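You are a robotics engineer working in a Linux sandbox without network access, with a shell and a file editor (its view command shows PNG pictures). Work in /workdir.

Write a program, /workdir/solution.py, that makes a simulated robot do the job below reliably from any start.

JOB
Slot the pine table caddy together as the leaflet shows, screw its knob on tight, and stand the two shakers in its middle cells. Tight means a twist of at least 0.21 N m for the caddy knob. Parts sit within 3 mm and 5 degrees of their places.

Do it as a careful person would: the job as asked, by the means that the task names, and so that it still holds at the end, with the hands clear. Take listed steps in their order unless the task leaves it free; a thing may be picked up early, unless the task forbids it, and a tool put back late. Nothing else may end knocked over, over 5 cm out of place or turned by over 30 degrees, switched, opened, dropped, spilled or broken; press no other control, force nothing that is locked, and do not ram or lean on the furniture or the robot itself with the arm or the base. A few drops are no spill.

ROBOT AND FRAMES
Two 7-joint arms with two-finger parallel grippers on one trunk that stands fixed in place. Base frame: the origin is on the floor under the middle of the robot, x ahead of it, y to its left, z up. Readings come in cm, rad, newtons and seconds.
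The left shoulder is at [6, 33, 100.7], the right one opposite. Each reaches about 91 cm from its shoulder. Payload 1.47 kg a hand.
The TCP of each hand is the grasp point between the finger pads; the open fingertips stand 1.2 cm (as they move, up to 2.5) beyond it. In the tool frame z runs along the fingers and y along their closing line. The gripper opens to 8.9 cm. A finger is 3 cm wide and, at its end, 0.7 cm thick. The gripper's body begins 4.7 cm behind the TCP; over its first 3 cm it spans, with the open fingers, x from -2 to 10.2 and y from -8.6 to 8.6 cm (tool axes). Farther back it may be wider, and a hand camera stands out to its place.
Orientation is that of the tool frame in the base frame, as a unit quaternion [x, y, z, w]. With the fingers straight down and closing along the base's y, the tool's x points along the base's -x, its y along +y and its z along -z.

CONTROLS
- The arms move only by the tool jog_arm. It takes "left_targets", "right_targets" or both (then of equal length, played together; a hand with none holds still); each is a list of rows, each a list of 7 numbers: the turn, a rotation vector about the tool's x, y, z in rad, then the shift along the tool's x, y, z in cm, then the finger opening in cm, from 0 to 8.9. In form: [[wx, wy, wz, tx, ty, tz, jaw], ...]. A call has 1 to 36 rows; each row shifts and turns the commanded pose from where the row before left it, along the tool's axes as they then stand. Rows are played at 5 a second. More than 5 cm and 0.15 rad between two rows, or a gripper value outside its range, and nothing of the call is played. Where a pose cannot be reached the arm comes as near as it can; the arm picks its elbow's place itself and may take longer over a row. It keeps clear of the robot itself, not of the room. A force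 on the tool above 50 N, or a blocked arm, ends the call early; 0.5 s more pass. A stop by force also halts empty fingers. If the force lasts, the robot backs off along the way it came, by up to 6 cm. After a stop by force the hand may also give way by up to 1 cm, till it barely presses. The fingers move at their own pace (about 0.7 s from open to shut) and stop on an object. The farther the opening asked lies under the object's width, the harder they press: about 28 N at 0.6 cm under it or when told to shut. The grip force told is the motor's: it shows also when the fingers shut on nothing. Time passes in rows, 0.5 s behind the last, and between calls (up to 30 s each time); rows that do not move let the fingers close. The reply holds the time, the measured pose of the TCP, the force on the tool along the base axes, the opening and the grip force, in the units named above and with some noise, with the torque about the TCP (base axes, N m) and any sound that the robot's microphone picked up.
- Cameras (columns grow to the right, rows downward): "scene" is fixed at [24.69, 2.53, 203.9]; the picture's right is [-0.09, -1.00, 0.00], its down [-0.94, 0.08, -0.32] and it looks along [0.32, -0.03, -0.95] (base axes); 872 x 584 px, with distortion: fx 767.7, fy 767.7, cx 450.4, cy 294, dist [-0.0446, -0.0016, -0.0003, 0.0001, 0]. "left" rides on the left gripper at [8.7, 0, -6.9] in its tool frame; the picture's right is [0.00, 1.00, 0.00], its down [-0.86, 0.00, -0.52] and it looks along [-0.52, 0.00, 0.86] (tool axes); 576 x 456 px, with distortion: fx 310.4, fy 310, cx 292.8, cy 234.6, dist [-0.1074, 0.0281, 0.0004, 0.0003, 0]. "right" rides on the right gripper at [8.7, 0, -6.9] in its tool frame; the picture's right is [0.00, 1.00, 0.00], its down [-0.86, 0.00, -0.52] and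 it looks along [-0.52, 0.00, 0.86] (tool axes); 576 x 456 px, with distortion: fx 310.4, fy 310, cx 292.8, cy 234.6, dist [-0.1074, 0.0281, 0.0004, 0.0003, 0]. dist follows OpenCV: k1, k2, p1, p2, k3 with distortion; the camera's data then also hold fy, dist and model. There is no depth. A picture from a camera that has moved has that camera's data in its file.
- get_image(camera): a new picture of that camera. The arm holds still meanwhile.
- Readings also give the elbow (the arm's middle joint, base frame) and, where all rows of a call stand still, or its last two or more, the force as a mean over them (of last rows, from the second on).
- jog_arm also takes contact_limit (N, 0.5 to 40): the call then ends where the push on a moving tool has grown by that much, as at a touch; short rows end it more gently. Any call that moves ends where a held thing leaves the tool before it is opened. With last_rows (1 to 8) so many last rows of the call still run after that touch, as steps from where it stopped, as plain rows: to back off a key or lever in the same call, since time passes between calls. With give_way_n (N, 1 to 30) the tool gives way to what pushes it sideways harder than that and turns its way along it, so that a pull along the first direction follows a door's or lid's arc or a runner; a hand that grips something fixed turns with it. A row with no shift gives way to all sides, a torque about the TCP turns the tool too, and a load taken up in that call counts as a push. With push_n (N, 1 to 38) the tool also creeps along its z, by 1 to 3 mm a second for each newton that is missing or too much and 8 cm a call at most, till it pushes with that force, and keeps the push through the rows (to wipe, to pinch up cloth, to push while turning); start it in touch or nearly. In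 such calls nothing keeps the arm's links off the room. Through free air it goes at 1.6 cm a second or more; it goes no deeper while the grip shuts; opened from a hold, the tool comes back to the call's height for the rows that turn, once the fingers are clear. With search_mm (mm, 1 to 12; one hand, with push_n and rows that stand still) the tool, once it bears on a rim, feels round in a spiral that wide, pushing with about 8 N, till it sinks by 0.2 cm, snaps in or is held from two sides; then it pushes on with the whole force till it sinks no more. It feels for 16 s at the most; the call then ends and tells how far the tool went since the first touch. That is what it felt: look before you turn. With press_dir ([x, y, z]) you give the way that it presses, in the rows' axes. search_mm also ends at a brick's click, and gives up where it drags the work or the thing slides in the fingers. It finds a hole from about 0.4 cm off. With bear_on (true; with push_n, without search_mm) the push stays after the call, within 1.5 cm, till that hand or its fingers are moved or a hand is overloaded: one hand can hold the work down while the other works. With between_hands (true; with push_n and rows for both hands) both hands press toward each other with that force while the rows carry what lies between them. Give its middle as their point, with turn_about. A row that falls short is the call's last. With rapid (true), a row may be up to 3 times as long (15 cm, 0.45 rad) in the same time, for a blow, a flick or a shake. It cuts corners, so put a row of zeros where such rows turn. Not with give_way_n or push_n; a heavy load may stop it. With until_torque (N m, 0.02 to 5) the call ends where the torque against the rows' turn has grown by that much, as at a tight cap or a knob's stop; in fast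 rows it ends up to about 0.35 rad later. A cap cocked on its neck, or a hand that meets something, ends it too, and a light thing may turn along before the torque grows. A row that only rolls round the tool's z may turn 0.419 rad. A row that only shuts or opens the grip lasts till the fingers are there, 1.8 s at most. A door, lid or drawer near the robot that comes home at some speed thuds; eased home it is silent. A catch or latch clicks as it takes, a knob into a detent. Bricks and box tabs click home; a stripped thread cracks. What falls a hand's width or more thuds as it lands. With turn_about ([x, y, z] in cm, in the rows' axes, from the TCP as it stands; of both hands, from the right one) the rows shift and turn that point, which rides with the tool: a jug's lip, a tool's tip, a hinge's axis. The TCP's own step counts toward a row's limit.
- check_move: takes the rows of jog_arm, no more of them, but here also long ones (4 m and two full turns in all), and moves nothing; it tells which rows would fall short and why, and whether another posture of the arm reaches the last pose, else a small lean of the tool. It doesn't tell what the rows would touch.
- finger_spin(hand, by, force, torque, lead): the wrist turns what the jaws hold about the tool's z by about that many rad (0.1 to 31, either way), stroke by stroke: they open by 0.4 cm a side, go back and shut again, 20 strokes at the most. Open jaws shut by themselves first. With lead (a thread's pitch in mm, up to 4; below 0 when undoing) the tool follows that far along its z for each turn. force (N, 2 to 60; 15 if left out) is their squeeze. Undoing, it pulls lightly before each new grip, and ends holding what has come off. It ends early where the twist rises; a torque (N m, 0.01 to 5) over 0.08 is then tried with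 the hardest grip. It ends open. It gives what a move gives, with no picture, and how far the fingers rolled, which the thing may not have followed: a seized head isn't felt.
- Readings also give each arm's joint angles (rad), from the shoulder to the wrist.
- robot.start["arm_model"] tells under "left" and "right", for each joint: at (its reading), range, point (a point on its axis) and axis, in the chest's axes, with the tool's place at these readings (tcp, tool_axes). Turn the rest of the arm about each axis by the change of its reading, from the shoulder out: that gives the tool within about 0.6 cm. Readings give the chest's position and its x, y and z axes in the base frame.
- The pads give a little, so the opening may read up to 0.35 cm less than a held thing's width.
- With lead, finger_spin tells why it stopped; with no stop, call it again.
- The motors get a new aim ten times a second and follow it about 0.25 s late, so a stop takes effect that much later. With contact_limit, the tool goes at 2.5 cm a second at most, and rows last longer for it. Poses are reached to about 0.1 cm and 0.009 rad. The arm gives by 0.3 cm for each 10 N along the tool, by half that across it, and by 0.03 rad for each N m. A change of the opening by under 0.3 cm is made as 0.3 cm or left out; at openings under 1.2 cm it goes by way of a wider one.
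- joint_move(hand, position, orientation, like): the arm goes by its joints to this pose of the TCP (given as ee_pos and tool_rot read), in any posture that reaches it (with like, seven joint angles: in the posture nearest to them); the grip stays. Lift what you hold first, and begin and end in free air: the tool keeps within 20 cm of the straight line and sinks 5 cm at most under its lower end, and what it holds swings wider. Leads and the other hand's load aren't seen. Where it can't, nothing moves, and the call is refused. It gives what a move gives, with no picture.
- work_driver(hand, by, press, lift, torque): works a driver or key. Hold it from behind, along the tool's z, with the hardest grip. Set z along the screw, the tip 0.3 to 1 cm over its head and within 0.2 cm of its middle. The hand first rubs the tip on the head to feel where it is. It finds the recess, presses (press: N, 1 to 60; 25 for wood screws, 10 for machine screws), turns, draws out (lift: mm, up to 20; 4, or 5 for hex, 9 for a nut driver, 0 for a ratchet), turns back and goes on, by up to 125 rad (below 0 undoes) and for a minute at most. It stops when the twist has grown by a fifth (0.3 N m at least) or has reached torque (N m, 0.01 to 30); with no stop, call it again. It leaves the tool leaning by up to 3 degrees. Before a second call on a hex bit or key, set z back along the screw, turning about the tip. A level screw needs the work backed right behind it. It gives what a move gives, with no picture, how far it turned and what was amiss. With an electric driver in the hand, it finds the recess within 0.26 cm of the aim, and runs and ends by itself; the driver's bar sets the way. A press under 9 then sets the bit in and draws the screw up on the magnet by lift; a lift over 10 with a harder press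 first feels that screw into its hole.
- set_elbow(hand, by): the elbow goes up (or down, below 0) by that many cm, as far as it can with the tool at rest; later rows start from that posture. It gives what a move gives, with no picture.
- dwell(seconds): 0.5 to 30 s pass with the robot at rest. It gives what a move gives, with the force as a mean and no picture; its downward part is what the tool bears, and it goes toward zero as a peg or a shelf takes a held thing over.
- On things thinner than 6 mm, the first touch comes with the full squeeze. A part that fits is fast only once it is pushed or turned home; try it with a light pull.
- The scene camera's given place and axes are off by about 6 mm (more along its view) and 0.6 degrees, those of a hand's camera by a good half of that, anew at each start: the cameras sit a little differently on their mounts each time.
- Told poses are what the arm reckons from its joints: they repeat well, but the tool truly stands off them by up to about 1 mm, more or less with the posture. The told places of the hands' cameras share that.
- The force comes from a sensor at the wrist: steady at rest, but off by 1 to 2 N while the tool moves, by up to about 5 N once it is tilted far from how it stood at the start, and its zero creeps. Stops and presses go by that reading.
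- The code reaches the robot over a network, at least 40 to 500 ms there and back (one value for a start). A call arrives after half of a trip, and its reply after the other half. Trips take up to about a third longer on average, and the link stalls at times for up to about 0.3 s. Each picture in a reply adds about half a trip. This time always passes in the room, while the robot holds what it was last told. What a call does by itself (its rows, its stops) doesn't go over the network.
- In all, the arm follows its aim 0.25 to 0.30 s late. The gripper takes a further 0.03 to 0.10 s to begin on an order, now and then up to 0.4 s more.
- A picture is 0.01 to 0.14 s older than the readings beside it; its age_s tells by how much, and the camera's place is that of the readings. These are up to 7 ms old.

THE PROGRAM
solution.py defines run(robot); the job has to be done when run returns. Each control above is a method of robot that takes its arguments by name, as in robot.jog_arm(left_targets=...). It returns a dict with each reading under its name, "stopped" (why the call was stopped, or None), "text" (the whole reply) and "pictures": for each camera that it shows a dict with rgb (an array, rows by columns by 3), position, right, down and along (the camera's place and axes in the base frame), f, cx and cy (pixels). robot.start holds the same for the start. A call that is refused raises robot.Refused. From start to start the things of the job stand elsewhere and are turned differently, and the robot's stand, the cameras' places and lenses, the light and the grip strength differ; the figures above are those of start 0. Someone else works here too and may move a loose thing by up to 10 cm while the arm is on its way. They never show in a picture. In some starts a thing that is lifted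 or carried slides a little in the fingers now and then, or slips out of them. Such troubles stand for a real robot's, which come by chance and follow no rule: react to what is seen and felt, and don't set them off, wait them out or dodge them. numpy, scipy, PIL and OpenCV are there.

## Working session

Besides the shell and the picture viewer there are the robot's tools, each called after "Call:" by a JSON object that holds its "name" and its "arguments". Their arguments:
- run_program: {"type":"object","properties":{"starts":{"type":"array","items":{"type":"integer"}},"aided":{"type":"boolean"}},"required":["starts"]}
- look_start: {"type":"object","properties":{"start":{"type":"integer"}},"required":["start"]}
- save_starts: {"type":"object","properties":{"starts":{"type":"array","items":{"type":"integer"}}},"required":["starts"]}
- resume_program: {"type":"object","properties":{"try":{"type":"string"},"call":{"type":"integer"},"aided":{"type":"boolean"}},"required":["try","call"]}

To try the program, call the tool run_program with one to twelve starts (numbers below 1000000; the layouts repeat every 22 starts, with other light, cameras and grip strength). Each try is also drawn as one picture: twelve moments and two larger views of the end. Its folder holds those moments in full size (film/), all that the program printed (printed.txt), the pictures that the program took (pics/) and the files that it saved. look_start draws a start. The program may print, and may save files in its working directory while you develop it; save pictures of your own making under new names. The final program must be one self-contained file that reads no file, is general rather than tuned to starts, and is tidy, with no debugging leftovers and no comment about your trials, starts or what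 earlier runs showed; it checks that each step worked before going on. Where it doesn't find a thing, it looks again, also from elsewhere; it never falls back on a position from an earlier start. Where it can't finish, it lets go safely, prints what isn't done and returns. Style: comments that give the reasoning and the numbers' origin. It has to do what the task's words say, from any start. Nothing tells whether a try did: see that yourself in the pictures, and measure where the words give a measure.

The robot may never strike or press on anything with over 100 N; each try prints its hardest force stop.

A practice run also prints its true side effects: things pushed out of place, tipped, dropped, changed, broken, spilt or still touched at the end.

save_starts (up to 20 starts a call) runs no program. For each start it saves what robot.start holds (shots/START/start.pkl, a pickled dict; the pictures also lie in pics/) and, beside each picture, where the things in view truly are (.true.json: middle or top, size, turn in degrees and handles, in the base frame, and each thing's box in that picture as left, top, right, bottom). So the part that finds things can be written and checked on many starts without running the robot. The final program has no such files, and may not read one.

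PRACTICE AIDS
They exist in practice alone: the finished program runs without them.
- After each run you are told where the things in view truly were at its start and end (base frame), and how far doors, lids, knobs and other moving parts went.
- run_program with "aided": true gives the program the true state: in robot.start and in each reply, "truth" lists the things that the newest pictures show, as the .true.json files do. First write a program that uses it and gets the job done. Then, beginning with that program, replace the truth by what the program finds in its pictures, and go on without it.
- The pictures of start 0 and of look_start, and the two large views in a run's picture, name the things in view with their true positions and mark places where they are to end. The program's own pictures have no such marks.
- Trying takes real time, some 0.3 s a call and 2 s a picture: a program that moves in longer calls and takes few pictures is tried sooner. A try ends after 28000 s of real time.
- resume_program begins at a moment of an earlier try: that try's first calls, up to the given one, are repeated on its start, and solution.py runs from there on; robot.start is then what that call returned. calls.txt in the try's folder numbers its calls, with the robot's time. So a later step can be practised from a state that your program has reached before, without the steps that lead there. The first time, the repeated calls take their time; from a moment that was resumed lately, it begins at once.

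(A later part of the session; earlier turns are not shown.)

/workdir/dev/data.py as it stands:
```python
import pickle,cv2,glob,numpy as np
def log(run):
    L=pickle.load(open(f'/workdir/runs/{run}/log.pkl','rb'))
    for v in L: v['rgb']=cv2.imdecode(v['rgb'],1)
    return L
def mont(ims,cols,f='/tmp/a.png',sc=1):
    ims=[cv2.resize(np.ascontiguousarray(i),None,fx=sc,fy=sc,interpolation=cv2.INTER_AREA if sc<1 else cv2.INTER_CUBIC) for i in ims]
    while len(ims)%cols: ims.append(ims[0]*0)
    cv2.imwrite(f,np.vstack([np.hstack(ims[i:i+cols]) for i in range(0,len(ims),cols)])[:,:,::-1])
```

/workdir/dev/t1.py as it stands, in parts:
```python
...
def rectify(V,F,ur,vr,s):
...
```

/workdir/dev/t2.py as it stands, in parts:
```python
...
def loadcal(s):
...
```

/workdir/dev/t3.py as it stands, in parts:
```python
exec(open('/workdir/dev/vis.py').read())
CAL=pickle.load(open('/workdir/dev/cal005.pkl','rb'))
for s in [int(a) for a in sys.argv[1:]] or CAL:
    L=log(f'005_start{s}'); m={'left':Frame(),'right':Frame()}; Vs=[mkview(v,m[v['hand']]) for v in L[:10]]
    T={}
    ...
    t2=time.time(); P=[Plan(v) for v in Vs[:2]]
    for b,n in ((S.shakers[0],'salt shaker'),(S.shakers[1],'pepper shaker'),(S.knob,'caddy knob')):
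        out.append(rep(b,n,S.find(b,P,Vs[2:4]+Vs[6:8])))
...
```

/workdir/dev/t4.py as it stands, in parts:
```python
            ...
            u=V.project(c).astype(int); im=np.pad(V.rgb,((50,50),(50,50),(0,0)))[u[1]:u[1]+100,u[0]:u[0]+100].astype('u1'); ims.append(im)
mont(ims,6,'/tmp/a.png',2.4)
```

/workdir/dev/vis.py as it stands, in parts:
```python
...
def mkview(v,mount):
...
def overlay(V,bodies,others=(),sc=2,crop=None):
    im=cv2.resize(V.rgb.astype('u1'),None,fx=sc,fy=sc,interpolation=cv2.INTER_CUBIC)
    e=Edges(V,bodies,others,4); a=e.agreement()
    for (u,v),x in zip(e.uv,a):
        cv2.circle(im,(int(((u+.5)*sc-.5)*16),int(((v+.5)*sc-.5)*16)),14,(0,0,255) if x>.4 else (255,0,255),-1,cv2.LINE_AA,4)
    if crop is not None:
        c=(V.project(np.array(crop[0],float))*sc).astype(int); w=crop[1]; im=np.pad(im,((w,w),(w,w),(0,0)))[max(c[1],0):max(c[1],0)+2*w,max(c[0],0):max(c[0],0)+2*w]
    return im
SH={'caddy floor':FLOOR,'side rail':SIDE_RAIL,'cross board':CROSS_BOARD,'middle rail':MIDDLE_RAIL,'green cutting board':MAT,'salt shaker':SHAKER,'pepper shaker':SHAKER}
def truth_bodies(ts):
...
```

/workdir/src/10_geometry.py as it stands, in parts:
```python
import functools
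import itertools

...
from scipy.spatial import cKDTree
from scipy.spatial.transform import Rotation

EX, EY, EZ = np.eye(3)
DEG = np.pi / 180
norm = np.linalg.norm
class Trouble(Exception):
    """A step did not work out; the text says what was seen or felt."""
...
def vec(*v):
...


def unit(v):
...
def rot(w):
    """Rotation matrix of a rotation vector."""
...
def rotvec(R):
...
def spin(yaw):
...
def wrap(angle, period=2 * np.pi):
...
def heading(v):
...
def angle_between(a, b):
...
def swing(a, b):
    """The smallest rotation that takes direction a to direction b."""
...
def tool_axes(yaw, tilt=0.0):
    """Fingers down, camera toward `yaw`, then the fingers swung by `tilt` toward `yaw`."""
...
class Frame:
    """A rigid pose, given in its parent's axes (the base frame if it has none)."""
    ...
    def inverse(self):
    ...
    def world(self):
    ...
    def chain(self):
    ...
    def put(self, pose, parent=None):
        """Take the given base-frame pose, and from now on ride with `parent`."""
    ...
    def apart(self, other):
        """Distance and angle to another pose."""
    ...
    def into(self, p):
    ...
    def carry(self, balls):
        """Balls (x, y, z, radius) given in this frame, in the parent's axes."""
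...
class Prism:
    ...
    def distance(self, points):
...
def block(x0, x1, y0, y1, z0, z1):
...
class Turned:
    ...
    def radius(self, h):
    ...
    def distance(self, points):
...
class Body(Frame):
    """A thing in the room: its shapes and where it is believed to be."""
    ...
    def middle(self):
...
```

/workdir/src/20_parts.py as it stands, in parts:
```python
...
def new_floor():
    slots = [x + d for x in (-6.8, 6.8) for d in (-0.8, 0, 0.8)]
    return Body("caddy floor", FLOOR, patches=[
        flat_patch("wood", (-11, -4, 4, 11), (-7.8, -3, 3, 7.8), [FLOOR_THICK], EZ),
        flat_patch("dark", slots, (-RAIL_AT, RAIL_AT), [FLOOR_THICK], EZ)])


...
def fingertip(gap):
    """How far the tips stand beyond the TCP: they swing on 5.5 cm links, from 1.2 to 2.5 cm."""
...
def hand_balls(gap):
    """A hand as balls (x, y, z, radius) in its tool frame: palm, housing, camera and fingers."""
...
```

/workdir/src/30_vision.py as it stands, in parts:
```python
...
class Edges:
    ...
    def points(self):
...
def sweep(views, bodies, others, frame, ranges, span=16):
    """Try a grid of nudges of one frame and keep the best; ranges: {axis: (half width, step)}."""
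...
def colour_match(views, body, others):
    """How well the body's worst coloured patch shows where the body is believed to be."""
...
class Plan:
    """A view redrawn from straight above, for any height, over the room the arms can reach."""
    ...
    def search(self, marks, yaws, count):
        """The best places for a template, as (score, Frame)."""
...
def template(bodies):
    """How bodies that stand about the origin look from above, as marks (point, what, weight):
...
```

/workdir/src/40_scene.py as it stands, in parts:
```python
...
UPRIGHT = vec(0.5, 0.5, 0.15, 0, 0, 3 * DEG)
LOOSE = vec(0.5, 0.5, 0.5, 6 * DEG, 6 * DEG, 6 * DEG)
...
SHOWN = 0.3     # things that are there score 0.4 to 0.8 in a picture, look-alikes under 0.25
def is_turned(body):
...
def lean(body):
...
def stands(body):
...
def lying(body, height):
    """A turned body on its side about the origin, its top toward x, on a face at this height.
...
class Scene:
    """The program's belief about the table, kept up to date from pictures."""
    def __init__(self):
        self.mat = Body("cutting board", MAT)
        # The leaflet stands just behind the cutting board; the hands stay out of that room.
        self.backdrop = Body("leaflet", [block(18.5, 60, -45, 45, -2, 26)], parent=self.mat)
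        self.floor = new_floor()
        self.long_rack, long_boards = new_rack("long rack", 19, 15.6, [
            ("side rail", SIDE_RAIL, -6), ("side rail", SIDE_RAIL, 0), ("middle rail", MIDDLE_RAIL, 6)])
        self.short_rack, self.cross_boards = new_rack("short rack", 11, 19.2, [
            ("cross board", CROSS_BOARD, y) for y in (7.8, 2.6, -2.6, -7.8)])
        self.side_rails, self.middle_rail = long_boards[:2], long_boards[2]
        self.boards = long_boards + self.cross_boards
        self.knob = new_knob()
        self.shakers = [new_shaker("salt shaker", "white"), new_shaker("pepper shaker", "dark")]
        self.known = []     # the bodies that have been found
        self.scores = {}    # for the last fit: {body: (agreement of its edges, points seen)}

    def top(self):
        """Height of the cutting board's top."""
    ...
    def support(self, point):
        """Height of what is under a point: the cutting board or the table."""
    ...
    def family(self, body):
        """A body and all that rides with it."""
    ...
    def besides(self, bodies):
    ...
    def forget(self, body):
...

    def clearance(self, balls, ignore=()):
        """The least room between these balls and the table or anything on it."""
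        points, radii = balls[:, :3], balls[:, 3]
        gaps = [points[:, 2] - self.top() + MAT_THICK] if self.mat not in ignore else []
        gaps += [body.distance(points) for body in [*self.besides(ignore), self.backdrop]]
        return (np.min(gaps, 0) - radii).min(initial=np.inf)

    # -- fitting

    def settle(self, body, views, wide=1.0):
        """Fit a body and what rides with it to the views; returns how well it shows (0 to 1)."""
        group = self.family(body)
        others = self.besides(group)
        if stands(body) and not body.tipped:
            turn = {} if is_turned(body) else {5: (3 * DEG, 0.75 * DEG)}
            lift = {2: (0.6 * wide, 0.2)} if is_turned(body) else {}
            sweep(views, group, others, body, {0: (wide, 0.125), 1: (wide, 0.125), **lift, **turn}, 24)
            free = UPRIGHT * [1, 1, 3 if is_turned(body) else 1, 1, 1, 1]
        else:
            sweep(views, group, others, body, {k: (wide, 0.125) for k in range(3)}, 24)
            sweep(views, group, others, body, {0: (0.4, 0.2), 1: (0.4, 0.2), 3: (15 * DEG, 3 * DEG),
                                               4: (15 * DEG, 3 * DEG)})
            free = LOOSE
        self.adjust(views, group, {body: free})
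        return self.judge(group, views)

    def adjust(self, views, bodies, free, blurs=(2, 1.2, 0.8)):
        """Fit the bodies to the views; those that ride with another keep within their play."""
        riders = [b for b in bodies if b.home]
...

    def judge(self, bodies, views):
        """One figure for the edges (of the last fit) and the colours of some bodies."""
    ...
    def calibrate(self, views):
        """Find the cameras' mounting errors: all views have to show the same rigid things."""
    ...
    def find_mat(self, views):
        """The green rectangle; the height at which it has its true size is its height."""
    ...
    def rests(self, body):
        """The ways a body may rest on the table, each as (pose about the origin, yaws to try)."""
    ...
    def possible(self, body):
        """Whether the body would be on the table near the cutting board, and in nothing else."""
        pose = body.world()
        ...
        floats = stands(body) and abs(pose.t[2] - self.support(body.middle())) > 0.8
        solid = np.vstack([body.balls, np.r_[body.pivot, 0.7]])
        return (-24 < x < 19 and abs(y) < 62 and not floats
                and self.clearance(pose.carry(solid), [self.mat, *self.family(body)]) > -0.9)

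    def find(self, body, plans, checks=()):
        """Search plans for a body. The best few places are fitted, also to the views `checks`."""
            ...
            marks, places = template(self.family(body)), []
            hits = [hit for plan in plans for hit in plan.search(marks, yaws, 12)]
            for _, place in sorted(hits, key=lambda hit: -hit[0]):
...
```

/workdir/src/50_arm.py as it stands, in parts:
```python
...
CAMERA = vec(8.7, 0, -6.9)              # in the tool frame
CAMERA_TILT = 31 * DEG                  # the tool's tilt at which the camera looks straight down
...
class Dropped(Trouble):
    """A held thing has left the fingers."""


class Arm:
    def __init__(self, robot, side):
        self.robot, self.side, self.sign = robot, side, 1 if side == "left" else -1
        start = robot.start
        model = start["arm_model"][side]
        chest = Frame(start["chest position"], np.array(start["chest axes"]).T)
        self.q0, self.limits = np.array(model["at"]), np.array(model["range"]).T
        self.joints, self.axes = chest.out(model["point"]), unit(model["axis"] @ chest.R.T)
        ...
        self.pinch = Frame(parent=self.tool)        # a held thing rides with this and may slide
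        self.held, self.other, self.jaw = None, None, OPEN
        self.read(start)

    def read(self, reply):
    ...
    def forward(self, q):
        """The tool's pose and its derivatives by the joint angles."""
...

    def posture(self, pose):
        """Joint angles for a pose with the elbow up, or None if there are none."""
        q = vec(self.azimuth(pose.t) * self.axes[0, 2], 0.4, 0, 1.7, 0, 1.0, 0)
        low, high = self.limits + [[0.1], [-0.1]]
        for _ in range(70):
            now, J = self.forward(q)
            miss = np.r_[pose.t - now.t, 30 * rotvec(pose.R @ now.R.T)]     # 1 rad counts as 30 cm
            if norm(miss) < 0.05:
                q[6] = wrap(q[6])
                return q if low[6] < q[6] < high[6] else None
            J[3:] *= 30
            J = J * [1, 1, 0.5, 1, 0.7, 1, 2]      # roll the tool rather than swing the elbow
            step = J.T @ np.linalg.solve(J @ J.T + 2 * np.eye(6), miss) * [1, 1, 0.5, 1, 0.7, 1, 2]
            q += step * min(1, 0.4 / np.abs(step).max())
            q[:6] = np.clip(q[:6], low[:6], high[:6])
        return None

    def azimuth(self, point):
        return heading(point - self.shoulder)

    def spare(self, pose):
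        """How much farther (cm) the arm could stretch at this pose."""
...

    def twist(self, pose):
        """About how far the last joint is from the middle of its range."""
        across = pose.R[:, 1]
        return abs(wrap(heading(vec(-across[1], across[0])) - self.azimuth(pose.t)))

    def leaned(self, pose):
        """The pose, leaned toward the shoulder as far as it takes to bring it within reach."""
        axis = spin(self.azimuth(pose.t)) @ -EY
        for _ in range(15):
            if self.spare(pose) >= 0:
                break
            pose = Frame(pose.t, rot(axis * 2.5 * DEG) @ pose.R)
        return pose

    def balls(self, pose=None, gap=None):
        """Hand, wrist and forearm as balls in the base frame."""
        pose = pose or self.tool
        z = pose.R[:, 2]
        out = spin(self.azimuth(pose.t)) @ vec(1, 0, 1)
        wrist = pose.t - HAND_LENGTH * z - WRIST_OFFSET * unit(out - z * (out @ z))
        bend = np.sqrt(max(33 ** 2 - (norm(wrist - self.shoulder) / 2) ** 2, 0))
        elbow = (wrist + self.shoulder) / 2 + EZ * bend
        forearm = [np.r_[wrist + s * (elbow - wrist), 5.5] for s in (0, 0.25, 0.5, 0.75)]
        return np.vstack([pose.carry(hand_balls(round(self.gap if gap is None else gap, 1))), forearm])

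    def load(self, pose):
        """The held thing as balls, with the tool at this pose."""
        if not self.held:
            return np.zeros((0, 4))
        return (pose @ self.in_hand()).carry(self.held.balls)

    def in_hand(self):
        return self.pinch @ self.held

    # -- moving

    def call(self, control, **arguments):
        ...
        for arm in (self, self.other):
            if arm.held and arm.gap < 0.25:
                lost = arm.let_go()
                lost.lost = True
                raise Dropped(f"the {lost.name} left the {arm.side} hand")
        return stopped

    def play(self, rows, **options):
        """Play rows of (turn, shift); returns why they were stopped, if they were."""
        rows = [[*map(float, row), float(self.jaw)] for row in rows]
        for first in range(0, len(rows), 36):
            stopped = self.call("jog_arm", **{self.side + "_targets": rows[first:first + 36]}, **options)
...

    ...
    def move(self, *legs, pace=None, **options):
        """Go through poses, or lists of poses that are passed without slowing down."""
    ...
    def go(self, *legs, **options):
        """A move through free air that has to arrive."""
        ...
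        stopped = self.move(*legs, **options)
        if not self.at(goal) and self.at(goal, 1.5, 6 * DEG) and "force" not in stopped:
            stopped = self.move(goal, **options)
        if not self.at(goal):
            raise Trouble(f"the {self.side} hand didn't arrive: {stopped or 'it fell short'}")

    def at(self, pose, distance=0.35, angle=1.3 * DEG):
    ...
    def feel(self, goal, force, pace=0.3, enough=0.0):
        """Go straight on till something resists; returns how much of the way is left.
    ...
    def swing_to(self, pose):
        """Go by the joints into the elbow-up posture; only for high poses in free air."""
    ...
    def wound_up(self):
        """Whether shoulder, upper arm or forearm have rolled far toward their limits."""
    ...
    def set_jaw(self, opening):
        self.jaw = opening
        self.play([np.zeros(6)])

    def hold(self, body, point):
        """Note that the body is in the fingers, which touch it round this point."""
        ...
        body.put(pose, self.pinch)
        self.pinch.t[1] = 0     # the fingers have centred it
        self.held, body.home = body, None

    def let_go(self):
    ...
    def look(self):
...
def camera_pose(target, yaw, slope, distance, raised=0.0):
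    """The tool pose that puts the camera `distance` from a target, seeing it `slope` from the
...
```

```bash
cd /workdir; cat > dev/t5.py <<'E'
exec(open('/workdir/dev/vis.py').read())
ims=[]
for s in (5,0,11):
    L=log(f'005_start{s}'); m={'left':Frame(),'right':Frame()}; Vs=[mkview(v,m[v['hand']]) for v in L]
    T={t['name']:t for v in L for t in v['truth']}
    S=Scene(); S.find_mat(Vs[:2]); P=[Plan(v) for v in Vs[:2]]
    for b in (S.long_rack,S.short_rack,S.floor): print(S.find(b,P),b.middle())
    if s==5:
        b=S.floor; rest,yaws=S.rests(b)[0]; b.put(rest); mk=template([b])
        for p in P:
            for q,pl in p.search(mk,yaws,3): b.put(pl@rest); print(q,pl.t,heading(pl.R[:,0])/DEG,S.possible(b),S.clearance(b.world().carry(b.balls),[S.mat,b]))
        continue
    print(S.calibrate(Vs[:10])); P=[Plan(v) for v in Vs[:2]]
    print(S.find(S.knob,P,Vs[2:4]+Vs[6:8]),lean(S.knob)/DEG)
    near=[V for V in Vs if V.d['tag']=='caddy knob']; k=S.knob.world()
    for use in ([near[0]],[near[1]],near):
        S.knob.put(k); print(S.settle(S.knob,use),lean(S.knob)/DEG,S.knob.middle()-T['caddy knob']['centre'])
    ims+=[overlay(V,[S.knob],S.known,3,(S.knob.middle(),200)) for V in near]
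    if s==0:
        b=S.shakers[1]; c=np.array(T['pepper shaker']['centre']); rest,yaws=S.rests(b)[1]; b.put(rest); mk=template([b])
        for p in P: print([(round(q,2),pl.t[:2].round(0)) for q,pl in p.search(mk,yaws,12)])
        b.put(Frame(c-EZ*4.8)); use=Vs[:4]+Vs[6:8]; print(S.settle(b,use,.6),S.scores[b],colour_match(use,b,S.known))
        ims+=[overlay(V,[b],S.known,3,(c,200)) for V in (Vs[1],Vs[2],Vs[-4],Vs[-3])]
mont(ims,4,'/tmp/a.png')
E
python dev/t5.py
```

```text
0.6744112507597869 [68.72  38.624 75.055]
0.5750237275032501 [ 73.149 -12.008  74.91 ]
0.0 [0.  0.  0.7]
0.95366895 [75.2 17.6  0. ] 172.0 False -1.3425617731986428
0.53841937 [62.  18.8  0. ] 176.0 True 3.506855052358519
0.53800946 [78.  18.4  0. ] 0.0 False -3.3767989184216063
0.9637464 [75.2 18.4  0. ] 172.0 False -1.325470555278283
0.627843 [74.8 16.   0. ] 172.0 False -0.9768355037483829
0.5309803 [78.  16.4  0. ] 176.0 False -3.4000000000000057
0.6869803467679203 [70.22  30.558 74.937]
0.7128297306148169 [ 74.814 -20.926  75.121]
0.8539447059637495 [73.57   6.816 75.43 ]
0.7699088191488692
0.5761592472166803 70.63770391756658
0.5359812620272918 67.47798270882026 [-0.043 -0.129 -0.322]
0.4467720374745252 97.19446981725483 [-0.034 -0.239 -0.326]
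0.43784894477780867 69.720257232341 [-0.045 -0.127 -0.517]
[(np.float32(0.63), array([62., 34.])), (np.float32(0.6), array([62., 28.])), (np.float32(0.58), array([67., 34.])), (np.float32(0.58), array([47., 21.])), (np.float32(0.57), array([74., 28.])), (np.float32(0.56), array([74., 33.])), (np.float32(0.56), array([64., 34.])), (np.float32(0.55), array([47., 17.])), (np.float32(0.53), array([70., 34.])), (np.float32(0.53), array([67., 28.])), (np.float32(0.53), array([72., 34.])), (np.float32(0.53), array([72., 28.]))]
[(np.float32(0.78), array([ 59., -12.])), (np.float32(0.67), array([ 69., -16.])), (np.float32(0.63), array([ 70., -20.])), (np.float32(0.61), array([ 76., -16.])), (np.float32(0.6), array([ 76., -20.])), (np.float32(0.6), array([ 70., -38.])), (np.float32(0.58), array([ 69., -25.])), (np.float32(0.57), array([47., -9.])), (np.float32(0.57), array([ 72., -15.])), (np.float32(0.56), array([ 47., -13.])), (np.float32(0.55), array([ 73., -25.])), (np.float32(0.55), array([ 73., -20.]))]
0.6391701307617703 (np.float64(0.6735341162865967), 186) 0.7400687
0.6280201476062177 [68.975 32.537 74.859]
0.7483784312908768 [ 74.831 -18.695  74.86 ]
0.833501384631837 [68.161 11.71  75.378]
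0.7247186311184031
0.5568658408495457 83.98682908817653
0.6786756311593177 93.45219582304328 [ 0.166 -0.112 -0.613]
0.5527448010869297 95.91862348095184 [-0.118 -0.039  0.033]
0.6142121720661718 97.79021981459601 [ 0.187 -0.058 -0.082]Traceback (most recent call last):
  File "/workdir/dev/t5.py", line 24, in <module>
    mont(ims,4,'/tmp/a.png')
    ~~~~^^^^^^^^^^^^^^^^^^^^
  File "/workdir/dev/data.py", line 9, in mont
    cv2.imwrite(f,np.vstack([np.hstack(ims[i:i+cols]) for i in range(0,len(ims),cols)])[:,:,::-1])
                  ~~~~~~~~~^^^^^^^^^^^^^^^^^^^^^^^^^^^^^^^^^^^^^^^^^^^^^^^^^^^^^^^^^^^^
    return _nx.concatenate(arrs, 0, dtype=dtype, casting=casting)
           ~~~~~~~~~~~~~~~^^^^^^^^^^^^^^^^^^^^^^^^^^^^^^^^^^^^^^^
ValueError: all the input array dimensions except for the concatenation axis must match exactly, but along dimension 1, the array at index 0 has size 1455 and the array at index 1 has size 1600
```

View /tmp/a.png

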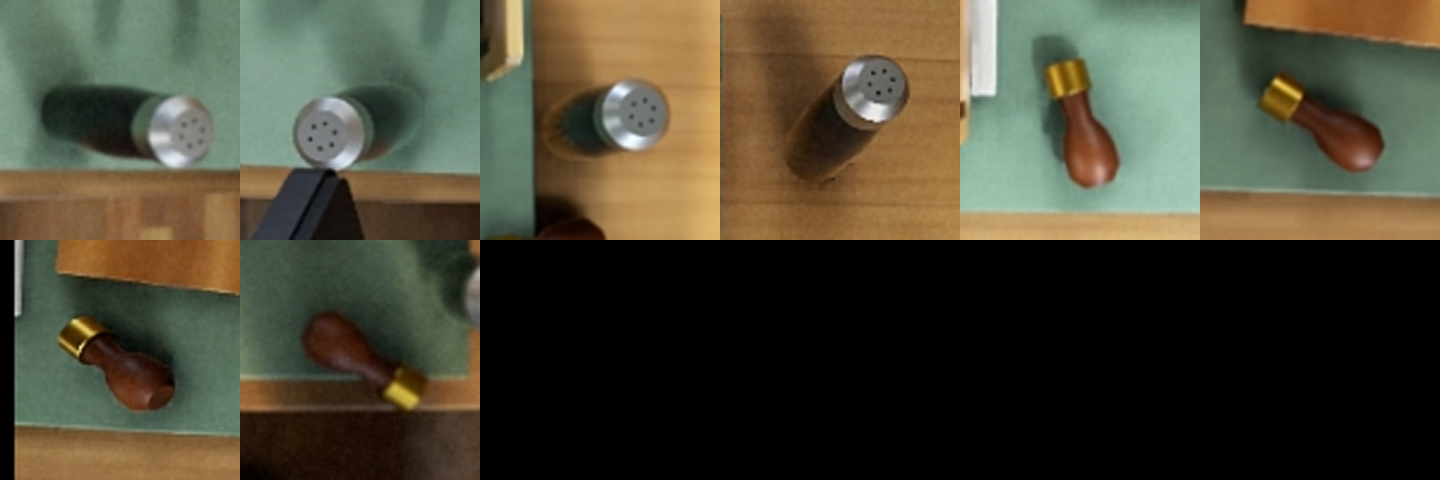

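```bash
cd /workdir; python - <<'E'
s=open('src/40_scene.py').read()
a=s.index('    def settle(self'); b=s.index('    def adjust(self')
s=s[:a]+'''    def lay(self, body):
        """Give a lying turned body the height and slant at which it rests on what is under it."""
        pose, shape = body.world(), body.shapes[0]
        h = np.linspace(0.4, shape.h[-1] - 0.4, 15)
        drops = np.arange(1.5, -3.0, -0.04)
        centres = pose.out(h[:, None] * EZ)[:, None] + drops[:, None] * EZ
        room = self.room(centres.reshape(-1, 3), [body]).reshape(len(h), -1)
        touch = room < shape.radius(h)[:, None]
        touch[:, -1] = True
        z = centres[np.arange(len(h)), touch.argmax(1), 2]
        # It lies on the two points, one each side of its middle, that hold the middle highest.
        middle = body.pivot[2]
        slopes = [(z[i], (z[j] - z[i]) / (h[j] - h[i]), h[i]) for i in range(8) for j in range(8, 15)]
        height, slope = max((z0 + slope * (middle - h0), slope) for z0, slope, h0 in slopes)
        R = spin(heading(pose.R[:, 2])) @ rot(EY * np.arccos(np.clip(slope, -0.6, 0.6)))
        body.put(Frame(np.r_[body.middle()[:2], height] - R @ body.pivot, R))

    def settle(self, body, views, wide=1.0):
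        """Fit a body and what rides with it to the views; returns how well it shows (0 to 1)."""
        group = self.family(body)
        others, shift = self.besides(group), (wide, 0.125)
        if body.tipped:
            sweep(views, group, others, body, {0: shift, 1: shift, 2: shift}, 24)
            sweep(views, group, others, body, {k: (9 * DEG, 1.5 * DEG) for k in (3, 4, 5)})
            free = LOOSE
        elif stands(body):
            turn = {} if is_turned(body) else {5: (3 * DEG, 0.75 * DEG)}
            sweep(views, group, others, body, {0: shift, 1: shift, 2: (0.3, 0.3), **turn}, 24)
            free = UPRIGHT
        else:
            for _ in range(2):      # its own x axis points down
                self.lay(body)
                sweep(views, group, others, body, {1: shift, 2: shift, 3: (12 * DEG, 3 * DEG)}, 24)
            self.lay(body)
            free = vec(0.1, 0.5, 0.5, 6 * DEG, 1.5 * DEG, 0)
        self.adjust(views, group, {body: free})
        return self.judge(group, views)

'''+s[b:]
a=s.index('    def clearance(self'); b=s.index('    # -- fitting')
s=s[:a]+'''    def room(self, points, ignore=()):
        """Each point's distance from the table and all that is on it."""
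        table = points[:, 2] - self.top() + MAT_THICK + 100 * (self.mat in ignore)
        bodies = [b for b in [*self.known, self.backdrop] if b not in ignore]
        return np.min([table, *(body.distance(points) for body in bodies)], 0)

    def clearance(self, balls, ignore=()):
        return (self.room(balls[:, :3], ignore) - balls[:, 3]).min(initial=np.inf)

'''+s[b:]
s=s.replace("[self.mat, *self.family(body)]) > -0.9)","ignore) > -0.9)").replace("        solid = np.vstack([body.balls, np.r_[body.pivot, 0.7]])\n","        solid = np.vstack([body.balls, np.r_[body.pivot, 0.7]])\n        ignore = [self.mat, self.backdrop, *self.family(body)]\n")
s=s.replace("plan.search(marks, yaws, 12)","plan.search(marks, yaws, 25)")
open('src/40_scene.py','w').write(s)
s=open('dev/vis.py').read()
s=s.replace("im=np.pad(im,((w,w),(w,w),(0,0)))[max(c[1],0):max(c[1],0)+2*w,max(c[0],0):max(c[0],0)+2*w]","c=np.clip(c,0,im.shape[1::-1]); im=np.pad(im,((w,w),(w,w),(0,0)))[c[1]:c[1]+2*w,c[0]:c[0]+2*w]")
open('dev/vis.py','w').write(s)
E
python dev/t5.py; cp /tmp/a.png /tmp/b.png
cat > /tmp/t.py <<'E'
__name__='x'; exec(open('/workdir/dev/t2.py').read())
ims=[]
for s in (0,2,5,9,17,18):
    Vs,B=loadcal(s); m=[b for b in B if 'green' in b.name][0]
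    R=m.R if m.R[0,0]>0 else m.R@spin(np.pi)
    ims.append(np.hstack([rectify(V,Frame(m.t-EZ*1.2,R),(14,26),(-24,24),10) for V in (Vs[0],Vs[1])]))
mont(ims,6,'/tmp/a.png')
E
python /tmp/t.py
(OMP_NUM_THREADS=1 python dev/t3.py 0 1 2 5 9 > /tmp/o1 2>&1 &  OMP_NUM_THREADS=1 python dev/t3.py 11 17 18 21 > /tmp/o2 2>&1; wait); cat /tmp/o1 /tmp/o2 | sed 's/True.*cal/cal/'
```

```text
0.6744112507597869 [68.72  38.624 75.055]
0.5750237275032501 [ 73.149 -12.008  74.91 ]
0.4517085872515195 [75.054 18.218 75.483]
0.95366895 [75.2 17.6  0. ] 172.0 True -1.3425617731986428
0.53841937 [62.  18.8  0. ] 176.0 True 3.506855052358519
0.53800946 [78.  18.4  0. ] 0.0 True -3.3767989184216063
0.9637464 [75.2 18.4  0. ] 172.0 True -1.325470555278283
0.627843 [74.8 16.   0. ] 172.0 True -0.9768355037483829
0.5309803 [78.  16.4  0. ] 176.0 True -3.4000000000000057
0.6869803467679203 [70.22  30.558 74.937]
0.7085491100399433 [ 74.805 -20.924  75.136]
0.8539447059637495 [73.57   6.816 75.43 ]
0.7698765548114563
0.7082239318610788 101.64055641157682
0.708963553004893 100.78458606453883 [-0.005 -0.146  0.185]
0.7183034264370594 99.58923734447544 [-0.037 -0.014  0.143]
0.6752970567886958 99.5988388346153 [-0.003 -0.079  0.062]
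[(np.float32(0.63), array([62., 34.])), (np.float32(0.6), array([62., 28.])), (np.float32(0.58), array([67., 34.])), (np.float32(0.58), array([47., 21.])), (np.float32(0.57), array([74., 28.])), (np.float32(0.56), array([74., 33.])), (np.float32(0.56), array([64., 34.])), (np.float32(0.55), array([47., 17.])), (np.float32(0.53), array([70., 34.])), (np.float32(0.53), array([67., 28.])), (np.float32(0.53), array([72., 34.])), (np.float32(0.53), array([72., 28.]))]
[(np.float32(0.78), array([ 59., -12.])), (np.float32(0.67), array([ 69., -16.])), (np.float32(0.63), array([ 70., -20.])), (np.float32(0.61), array([ 76., -16.])), (np.float32(0.6), array([ 76., -20.])), (np.float32(0.6), array([ 70., -38.])), (np.float32(0.59), array([ 69., -25.])), (np.float32(0.57), array([47., -9.])), (np.float32(0.57), array([ 72., -15.])), (np.float32(0.56), array([ 47., -13.])), (np.float32(0.55), array([ 73., -25.])), (np.float32(0.55), array([ 73., -20.]))]
0.6259715686256508 (np.float64(0.6599917625726971), 184) 0.71491945
0.6334453551554704 [68.954 32.532 75.14 ]
0.7448621387606179 [ 74.818 -18.694  74.887]
0.8337318311734886 [68.161 11.71  75.381]
0.7247413897504639
0.7079025105727018 100.46250975665885
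0.6057483845098115 97.83322255013134 [ 0.173 -0.079 -0.154]
0.5889024670690352 98.45697638725984 [ 0.1   -0.037  0.044]
0.6105205470330204 98.1555416871741 [ 0.18  -0.057 -0.07 ]
0 cal 0.77 [0.03 0.03 0.03] [-0.03  0.   -0.01] [0.01 0.03 0.03] salts q0.80 [-0.  0.] lean0/0 peppers q0.63 [ 0.1 -0.1] lean0/0 caddyk q0.71 [ 0. -0.] lean102/101 5+4+4s
1 cal 0.69 [-0.01  0.    0.05] [ 0.02 -0.01  0.05] [ 0.09  0.01 -0.01] salts q0.73 [ 0. -0.] lean0/0 peppers q0.61 [ 0.1 -0.1] lean93/92 caddyk q0.55 [0.1 0. ] lean86/87 5+5+5s
2 cal 0.69 [ 0.03 -0.01  0.04] [-0.    0.    0.04] [-0.01 -0.06  0.06] salts q0.80 [ 0.  -0.1] lean0/0 peppers q0.65 [ 0.  -0.1] lean0/0 caddyk q0.65 [-0.  -0.1] lean101/100 3+3+4s
5 cal 0.74 [0.   0.02 0.03] [-0.02  0.01  0.05] [-0.01  0.04  0.01] salts q0.73 [-0. -0.] lean0/0 peppers q0.68 [-0.1 -0. ] lean0/0 caddyk q0.72 [-0.  -0.1] lean87/86 4+4+4s
9 cal 0.71 [-0.02  0.03  0.01] [ 0.01 -0.03 -0.01] [-0.14 -0.    0.01] salts q0.73 [-0.1  0. ] lean0/0 peppers q0.64 [-0.2  0. ] lean0/0 caddyk q0.75 [-0.2  0.1] lean87/86 3+4+4s
11 cal 0.72 [-0.01 -0.01  0.09] [ 0.   -0.03  0.1 ] [ 0.   -0.06 -0.06] salts q0.77 [0.1 0. ] lean0/0 peppers q0.65 [-0.  0.] lean0/0 caddyk q0.71 [ 0.1 -0.1] lean100/101 5+5+4s
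17 cal 0.75 [ 0.04  0.01 -0.08] [-0.05  0.04 -0.08] [-0.15  0.07  0.15] salts q0.79 [-0.1  0. ] lean0/0 peppers q0.60 [ 0.1 -0.1] lean0/0 caddyk q0.73 [-0.1  0.1] lean86/86 4+3+6s
18 cal 0.73 [-0.01  0.01  0.05] [-0.01 -0.01  0.03] [0.03 0.02 0.01] salts q0.80 [ 0. -0.] lean0/0 peppers q0.60 [ 0.1 -0.1] lean0/0 caddyk q0.67 [ 0.1 -0. ] lean87/86 4+3+3s
21 cal 0.71 [-0.02 -0.05  0.06] [-0.01 -0.04  0.11] [0.12 0.03 0.13] salts q0.78 [0.  0.1] lean0/0 peppers q0.58 [-0.  -0.1] lean0/0 caddyk q0.58 [0.1 0. ] lean86/85 4+3+6s
```

View /tmp/b.png

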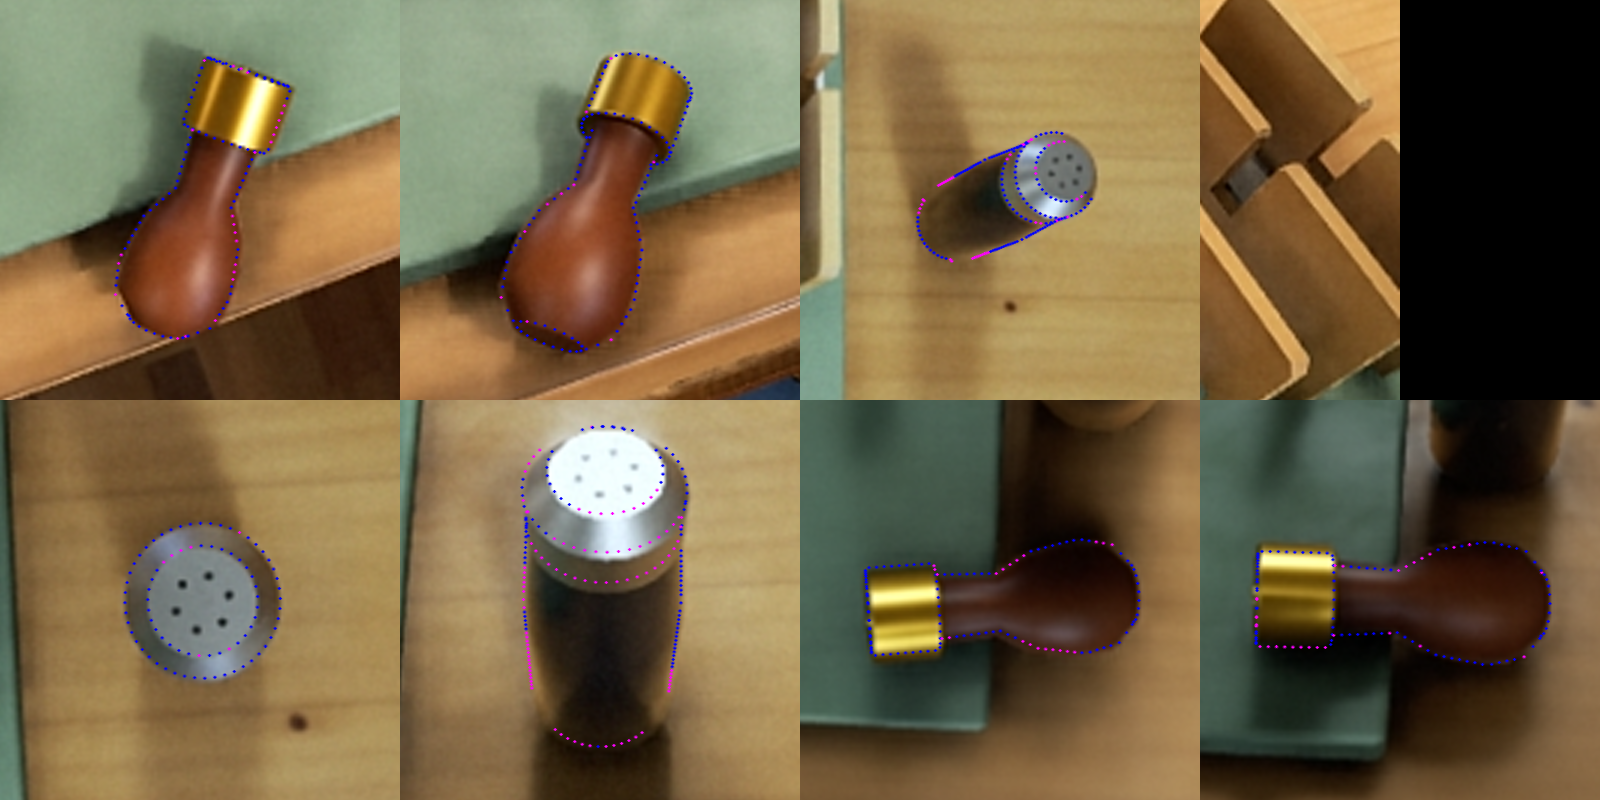

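View /tmp/a.png

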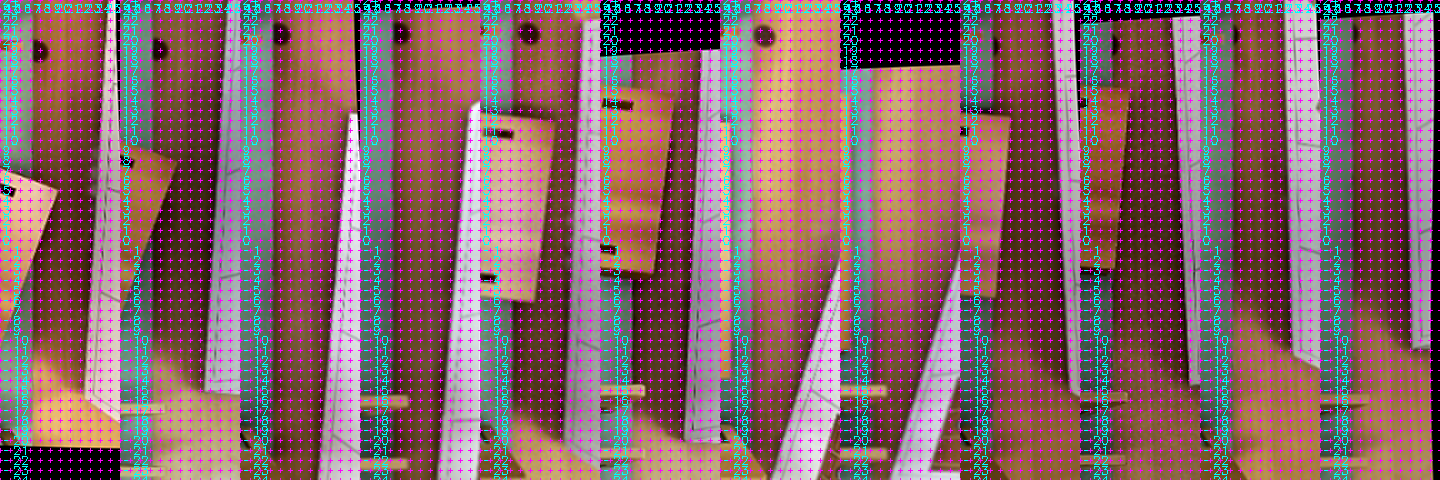

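```bash
cd /workdir; python - <<'E'
s=open('src/40_scene.py').read()
s=s.replace('''        # The leaflet stands just behind the cutting board; the hands stay out of that room.
        self.backdrop = Body("leaflet", [block(18.5, 60, -45, 45, -2, 26)], parent=self.mat)
''','''        # The leaflet leans back from just behind the cutting board; the hands stay out of there.
        steps = [block(x, 60, -45, 45, -2, z) for x, z in ((19, 6), (22, 14), (25, 27))]
        self.backdrop = Body("leaflet", steps, parent=self.mat)
''')
open('src/40_scene.py','w').write(s)

s=open('src/50_arm.py').read()
a=s.index('    def posture(self'); b=s.index('    def azimuth(self')
s=s[:a]+'''    def posture(self, pose):
        """Joint angles for a pose with the elbow up and the forearm hardly rolled, or None."""
        low, high = self.limits + [[0.1], [-0.1]]
        ease = vec(1, 1, 0.5, 1, 0.5, 1, 2)     # roll the tool rather than swing the elbow
        for wrist in (1.0, -0.8):
            q = vec(self.azimuth(pose.t) * self.axes[0, 2], 0.4, 0, 1.7, 0, wrist, 0)
            for _ in range(60):
                now, J = self.forward(q)
                miss = np.r_[pose.t - now.t, 30 * rotvec(pose.R @ now.R.T)]  # 1 rad counts as 30 cm
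                if norm(miss) < 0.05:
                    break
                J = J * ease * vec(1, 1, 1, 30, 30, 30)[:, None]
                step = ease * (J.T @ np.linalg.solve(J @ J.T + 2 * np.eye(6), miss))
                q += step * min(1, 0.4 / np.abs(step).max())
                q[:6] = np.clip(q[:6], low[:6], high[:6])
            q[6] = wrap(q[6])
            if norm(miss) < 0.05 and low[6] < q[6] < high[6] and abs(q[4]) < 1.7:
                return q
        return None

'''+s[b:]
a=s.index('    def twist(self'); b=s.index('    def leaned(self')
s=s[:a]+'''    def twist(self, pose):
        """About how far the last joint is from the middle of its range (175 degrees each way)."""
        across = pose.R[:, 1]
        return wrap(heading(vec(-across[1], across[0])) - self.azimuth(pose.t))

    def strain(self, pose, rise=0.0):
        """How awkward a pose and the way up from it are for this arm; infinite if too much so."""
        spare = min(self.spare(pose), self.spare(pose.moved(EZ * rise)))
        twist = abs(self.twist(pose)) / DEG
        _, sideways, up = pose.R[:, 2] @ spin(self.azimuth(pose.t))
        sideways = np.arcsin(min(abs(sideways), 1)) / DEG
        if spare < 0 or twist > 150 or sideways > 55 or up > 0.1:
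            return np.inf
        return 0.3 * max(3 - spare, 0) + (twist / 110) ** 4 + (sideways / 45) ** 2 + (1 + up) ** 2

    def path(self, a, b):
        """Close poses from a to b, turning the way that keeps the last joint within its range."""
        yaws = [self.azimuth(p.t) + self.twist(p) for p in (a, b)]
        a, b = (Frame(p.t, spin(-yaw) @ p.R) for p, yaw in zip((a, b), yaws))
        distance, angle = a.apart(b)
        n = int(max(distance / 1.5, angle / (6 * DEG), abs(yaws[1] - yaws[0]) / (6 * DEG))) + 1
        poses = [(a.toward(b, s), yaws[0] + s * (yaws[1] - yaws[0])) for s in np.arange(1, n + 1) / n]
        return [self.leaned(Frame(p.t, spin(yaw) @ p.R)) for p, yaw in poses]

    def rest(self):
        """A pose out of the way, beside the work and above everything on the table."""
        place = self.shoulder + vec(39, 15 * self.sign, 6)
        return Frame(place, tool_axes(self.azimuth(place), 20 * DEG))

'''+s[b:]
s=s.replace('''        for _ in range(15):
            if self.spare(pose) >= 0:
                break
            pose = Frame(pose.t, rot(axis * 2.5 * DEG) @ pose.R)''','''        for _ in range(40):
            if self.spare(pose) >= -0.3:
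                break
            pose = Frame(pose.t, rot(axis * DEG) @ pose.R)''')
s=s.replace('''        return (pose @ self.in_hand()).carry(self.held.balls)
''','''        return (pose @ self.in_hand()).carry(self.held.balls)

    def swept(self, poses, gap=None):
        """Hand, arm and load as balls, at all of these poses."""
        return np.vstack([self.balls(p, gap) for p in poses] + [self.load(p) for p in poses])
''')
s=s.replace('''            if arm.held and arm.gap < 0.25:
                lost = arm.let_go()
                lost.lost = True
                raise Dropped(f"the {lost.name} left the {arm.side} hand")
''','''            if arm.held and arm.gap < 0.25:
                raise Dropped(arm.let_go())
''')
s=s.replace('''    """A held thing has left the fingers."""
''','''    """A held thing has left the fingers."""

    def __init__(self, body):
        super().__init__(f"the {body.name} slipped out of the fingers")
        self.body = body


class Blocked(Trouble):
    """A hand met something on its way."""
''')
s=s.replace('''        rows = [[*map(float, row), float(self.jaw)] for row in rows]
''','''        if self.jaw != self.jaw_sent:       # a row of its own lasts till the fingers are there
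            rows = [np.zeros(6), *rows]
        rows, self.jaw_sent = [[*map(float, row), float(self.jaw)] for row in rows], self.jaw
''')
s=s.replace('''        self.held, self.other, self.jaw = None, None, OPEN
''','''        self.held, self.other = None, None
        self.jaw, self.jaw_sent = OPEN, None        # the opening asked for
''')
s=s.replace('''        self.jaw = opening
        self.play([np.zeros(6)])
''','''        self.jaw, self.jaw_sent = opening, None
        self.play([])
''')
s=s.replace('''        if not self.at(goal) and self.at(goal, 1.5, 6 * DEG) and "force" not in stopped:
            stopped = self.move(goal, **options)
''','''        if "passed its limit" in stopped:
            raise Blocked(f"the {self.side} hand met something: {stopped}")
        if not self.at(goal) and self.at(goal, 1.5, 6 * DEG):
            stopped = self.move(goal, **options)
''')
s=s.replace('''        self.pinch.t[1] = 0     # the fingers have centred it
        self.held, body.home = body, None
''','''        self.pinch.t[1] = 0     # the fingers have centred it
        self.held, body.home, body.tipped = body, None, False
''')
open('src/50_arm.py','w').write(s)
E
cat > src/60_crew.py <<'E'


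# ---------------------------------------------------------------- getting about and looking

SAFE = 1.5      # room kept round hand and load while they travel
APART = 2.5     # room kept between the two arms


def between(a, b):
    """The least room between two sets of balls."""
    b = b[(np.abs(b[:, :3] - a[:, :3].mean(0)) < np.ptp(a[:, :3], axis=0) + 20).all(1)]
    return (cdist(a[:, :3], b[:, :3]) - a[:, 3:] - b[:, 3]).min(initial=20.0)


class Crew:
    """Both arms, moving among the things of the scene and keeping the scene up to date."""

    def __init__(self, robot):
        self.scene = Scene()
        self.arms = left, right = Arm(robot, "left"), Arm(robot, "right")
        left.other, right.other = right, left

    def route(self, arm, goal):
        """The lowest way to a pose that keeps clear of things: (legs up and over, leg down)."""
        start = arm.tool.world()
        ignore = self.scene.family(arm.held) if arm.held else []
        for rise in np.arange(0, 26, 1.5):
            height = max(start.t[2], goal.t[2]) + rise
            a, b = (p.moved(EZ * (height - p.t[2])) for p in (start, goal))
            over = arm.path(a, b)
            if self.scene.clearance(arm.swept([arm.leaned(a), *over]), ignore) >= SAFE:
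                up = [arm.path(start, a)] if height > start.t[2] + 0.05 else []
                return up + [over], arm.path(b, goal) if height > goal.t[2] + 0.05 else []
        raise Trouble(f"there is no free way for the {arm.side} hand")

    def travel(self, arm, goal, jaw=None):
        """Take a hand to a pose; the other hand makes way if it has to and can."""
        if jaw is not None and not arm.held:
            arm.jaw = jaw
        for last in (False, True):
            if arm.at(goal, 0.1, 0.5 * DEG) and arm.jaw == arm.jaw_sent:
                return
            legs, down = self.route(arm, goal)
            way, other = arm.swept(sum(legs, down)[::-2]), arm.other
            if between(way, other.swept([other.tool])) < APART:
                if other.jaw == 0 or other.at(other.rest()):
                    raise Trouble(f"the {other.side} hand is in the way")
                self.withdraw(other)
            try:
                arm.go(*legs)
                return arm.go(down) if down else None
            except (Dropped, Blocked):
                raise
            except Trouble:
                if last:
                    raise
                self.unwind(arm)

    def withdraw(self, arm):
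        """Send a hand out of the way."""
        if not arm.at(arm.rest()):
            legs, down = self.route(arm, arm.rest())
            arm.move(*legs, *[down] * bool(down))
        if arm.wound_up() or not arm.at(arm.rest()):
            self.unwind(arm)

    def unwind(self, arm):
        """Bring an arm that has drifted toward its joints' limits back to the plain posture."""
        # A move by the joints may dip 5 cm, and what is held hangs up to 12 cm under the hand.
        lift = self.scene.top() + (34 if arm.held else 24) - arm.tool.t[2]
        if lift > 0:
            arm.move(arm.path(arm.tool.world(), arm.tool.moved(EZ * lift)))
        arm.swing_to(arm.rest())

    # -- looking

    def vantage(self, arm, target, slopes, distance, across=None, avoid=None):
        """The best pose to see a point from, as (cost, pose).

        across: a direction that is not to be seen end on; avoid: balls to keep away from.
        """
        options = []
        for turn, slope, extra in itertools.product(range(-45, 46, 15), slopes, (0, 4, 8)):
            yaw = arm.azimuth(target) + turn * DEG
            pose = camera_pose(target, yaw, slope * DEG, distance + extra, 7 * DEG)
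            end_on = 0 if across is None else abs(across @ spin(yaw) @ EX)
            cost = arm.strain(pose) + 0.1 * extra + 0.02 * abs(slope - slopes[0])
            options.append((cost + 8 * max(end_on - 0.7, 0), pose))
        for cost, pose in sorted(options, key=lambda option: option[0]):
            if cost < np.inf and self.is_free(arm, pose, avoid) and arm.posture(pose) is not None:
                return cost, pose
        return np.inf, None

    def is_free(self, arm, pose, avoid=None):
        balls = arm.balls(pose, OPEN)
        return (self.scene.clearance(balls) > SAFE
                and (avoid is None or between(balls, avoid) > APART + 0.5))

    def look_at(self, target, slopes, distance):
        """A picture of a point, by the hand that gets there best; None if neither does."""
        options = [(*self.vantage(arm, target, slopes, distance), arm) for arm in self.arms if not arm.held]
        _, pose, arm = min(options, key=lambda option: option[0])
        if pose is None:
            return None
        self.travel(arm, pose, OPEN)
        return arm.look()

    def sees(self, body, views, wide=1.0):
        """Whether the body, with what it rides on, shows about where it is believed to be.
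        If so, the belief is corrected."""
        root = body.chain()[-1]
        group = self.scene.family(root)
        before = [Frame(b.t, b.R) for b in group]
        if self.scene.settle(root, views, wide) > SHOWN and self.scene.judge([body], views) > 0.8 * SHOWN:
            return True
        for b, pose in zip(group, before):
            b.put(b.parent.world() @ pose if b.parent else pose, b.parent)
        return False

    def overview(self, spots):
        """Pictures straight down; each spot is the camera's place in the cutting board's axes."""
        views = []
        for x, y, height in spots:
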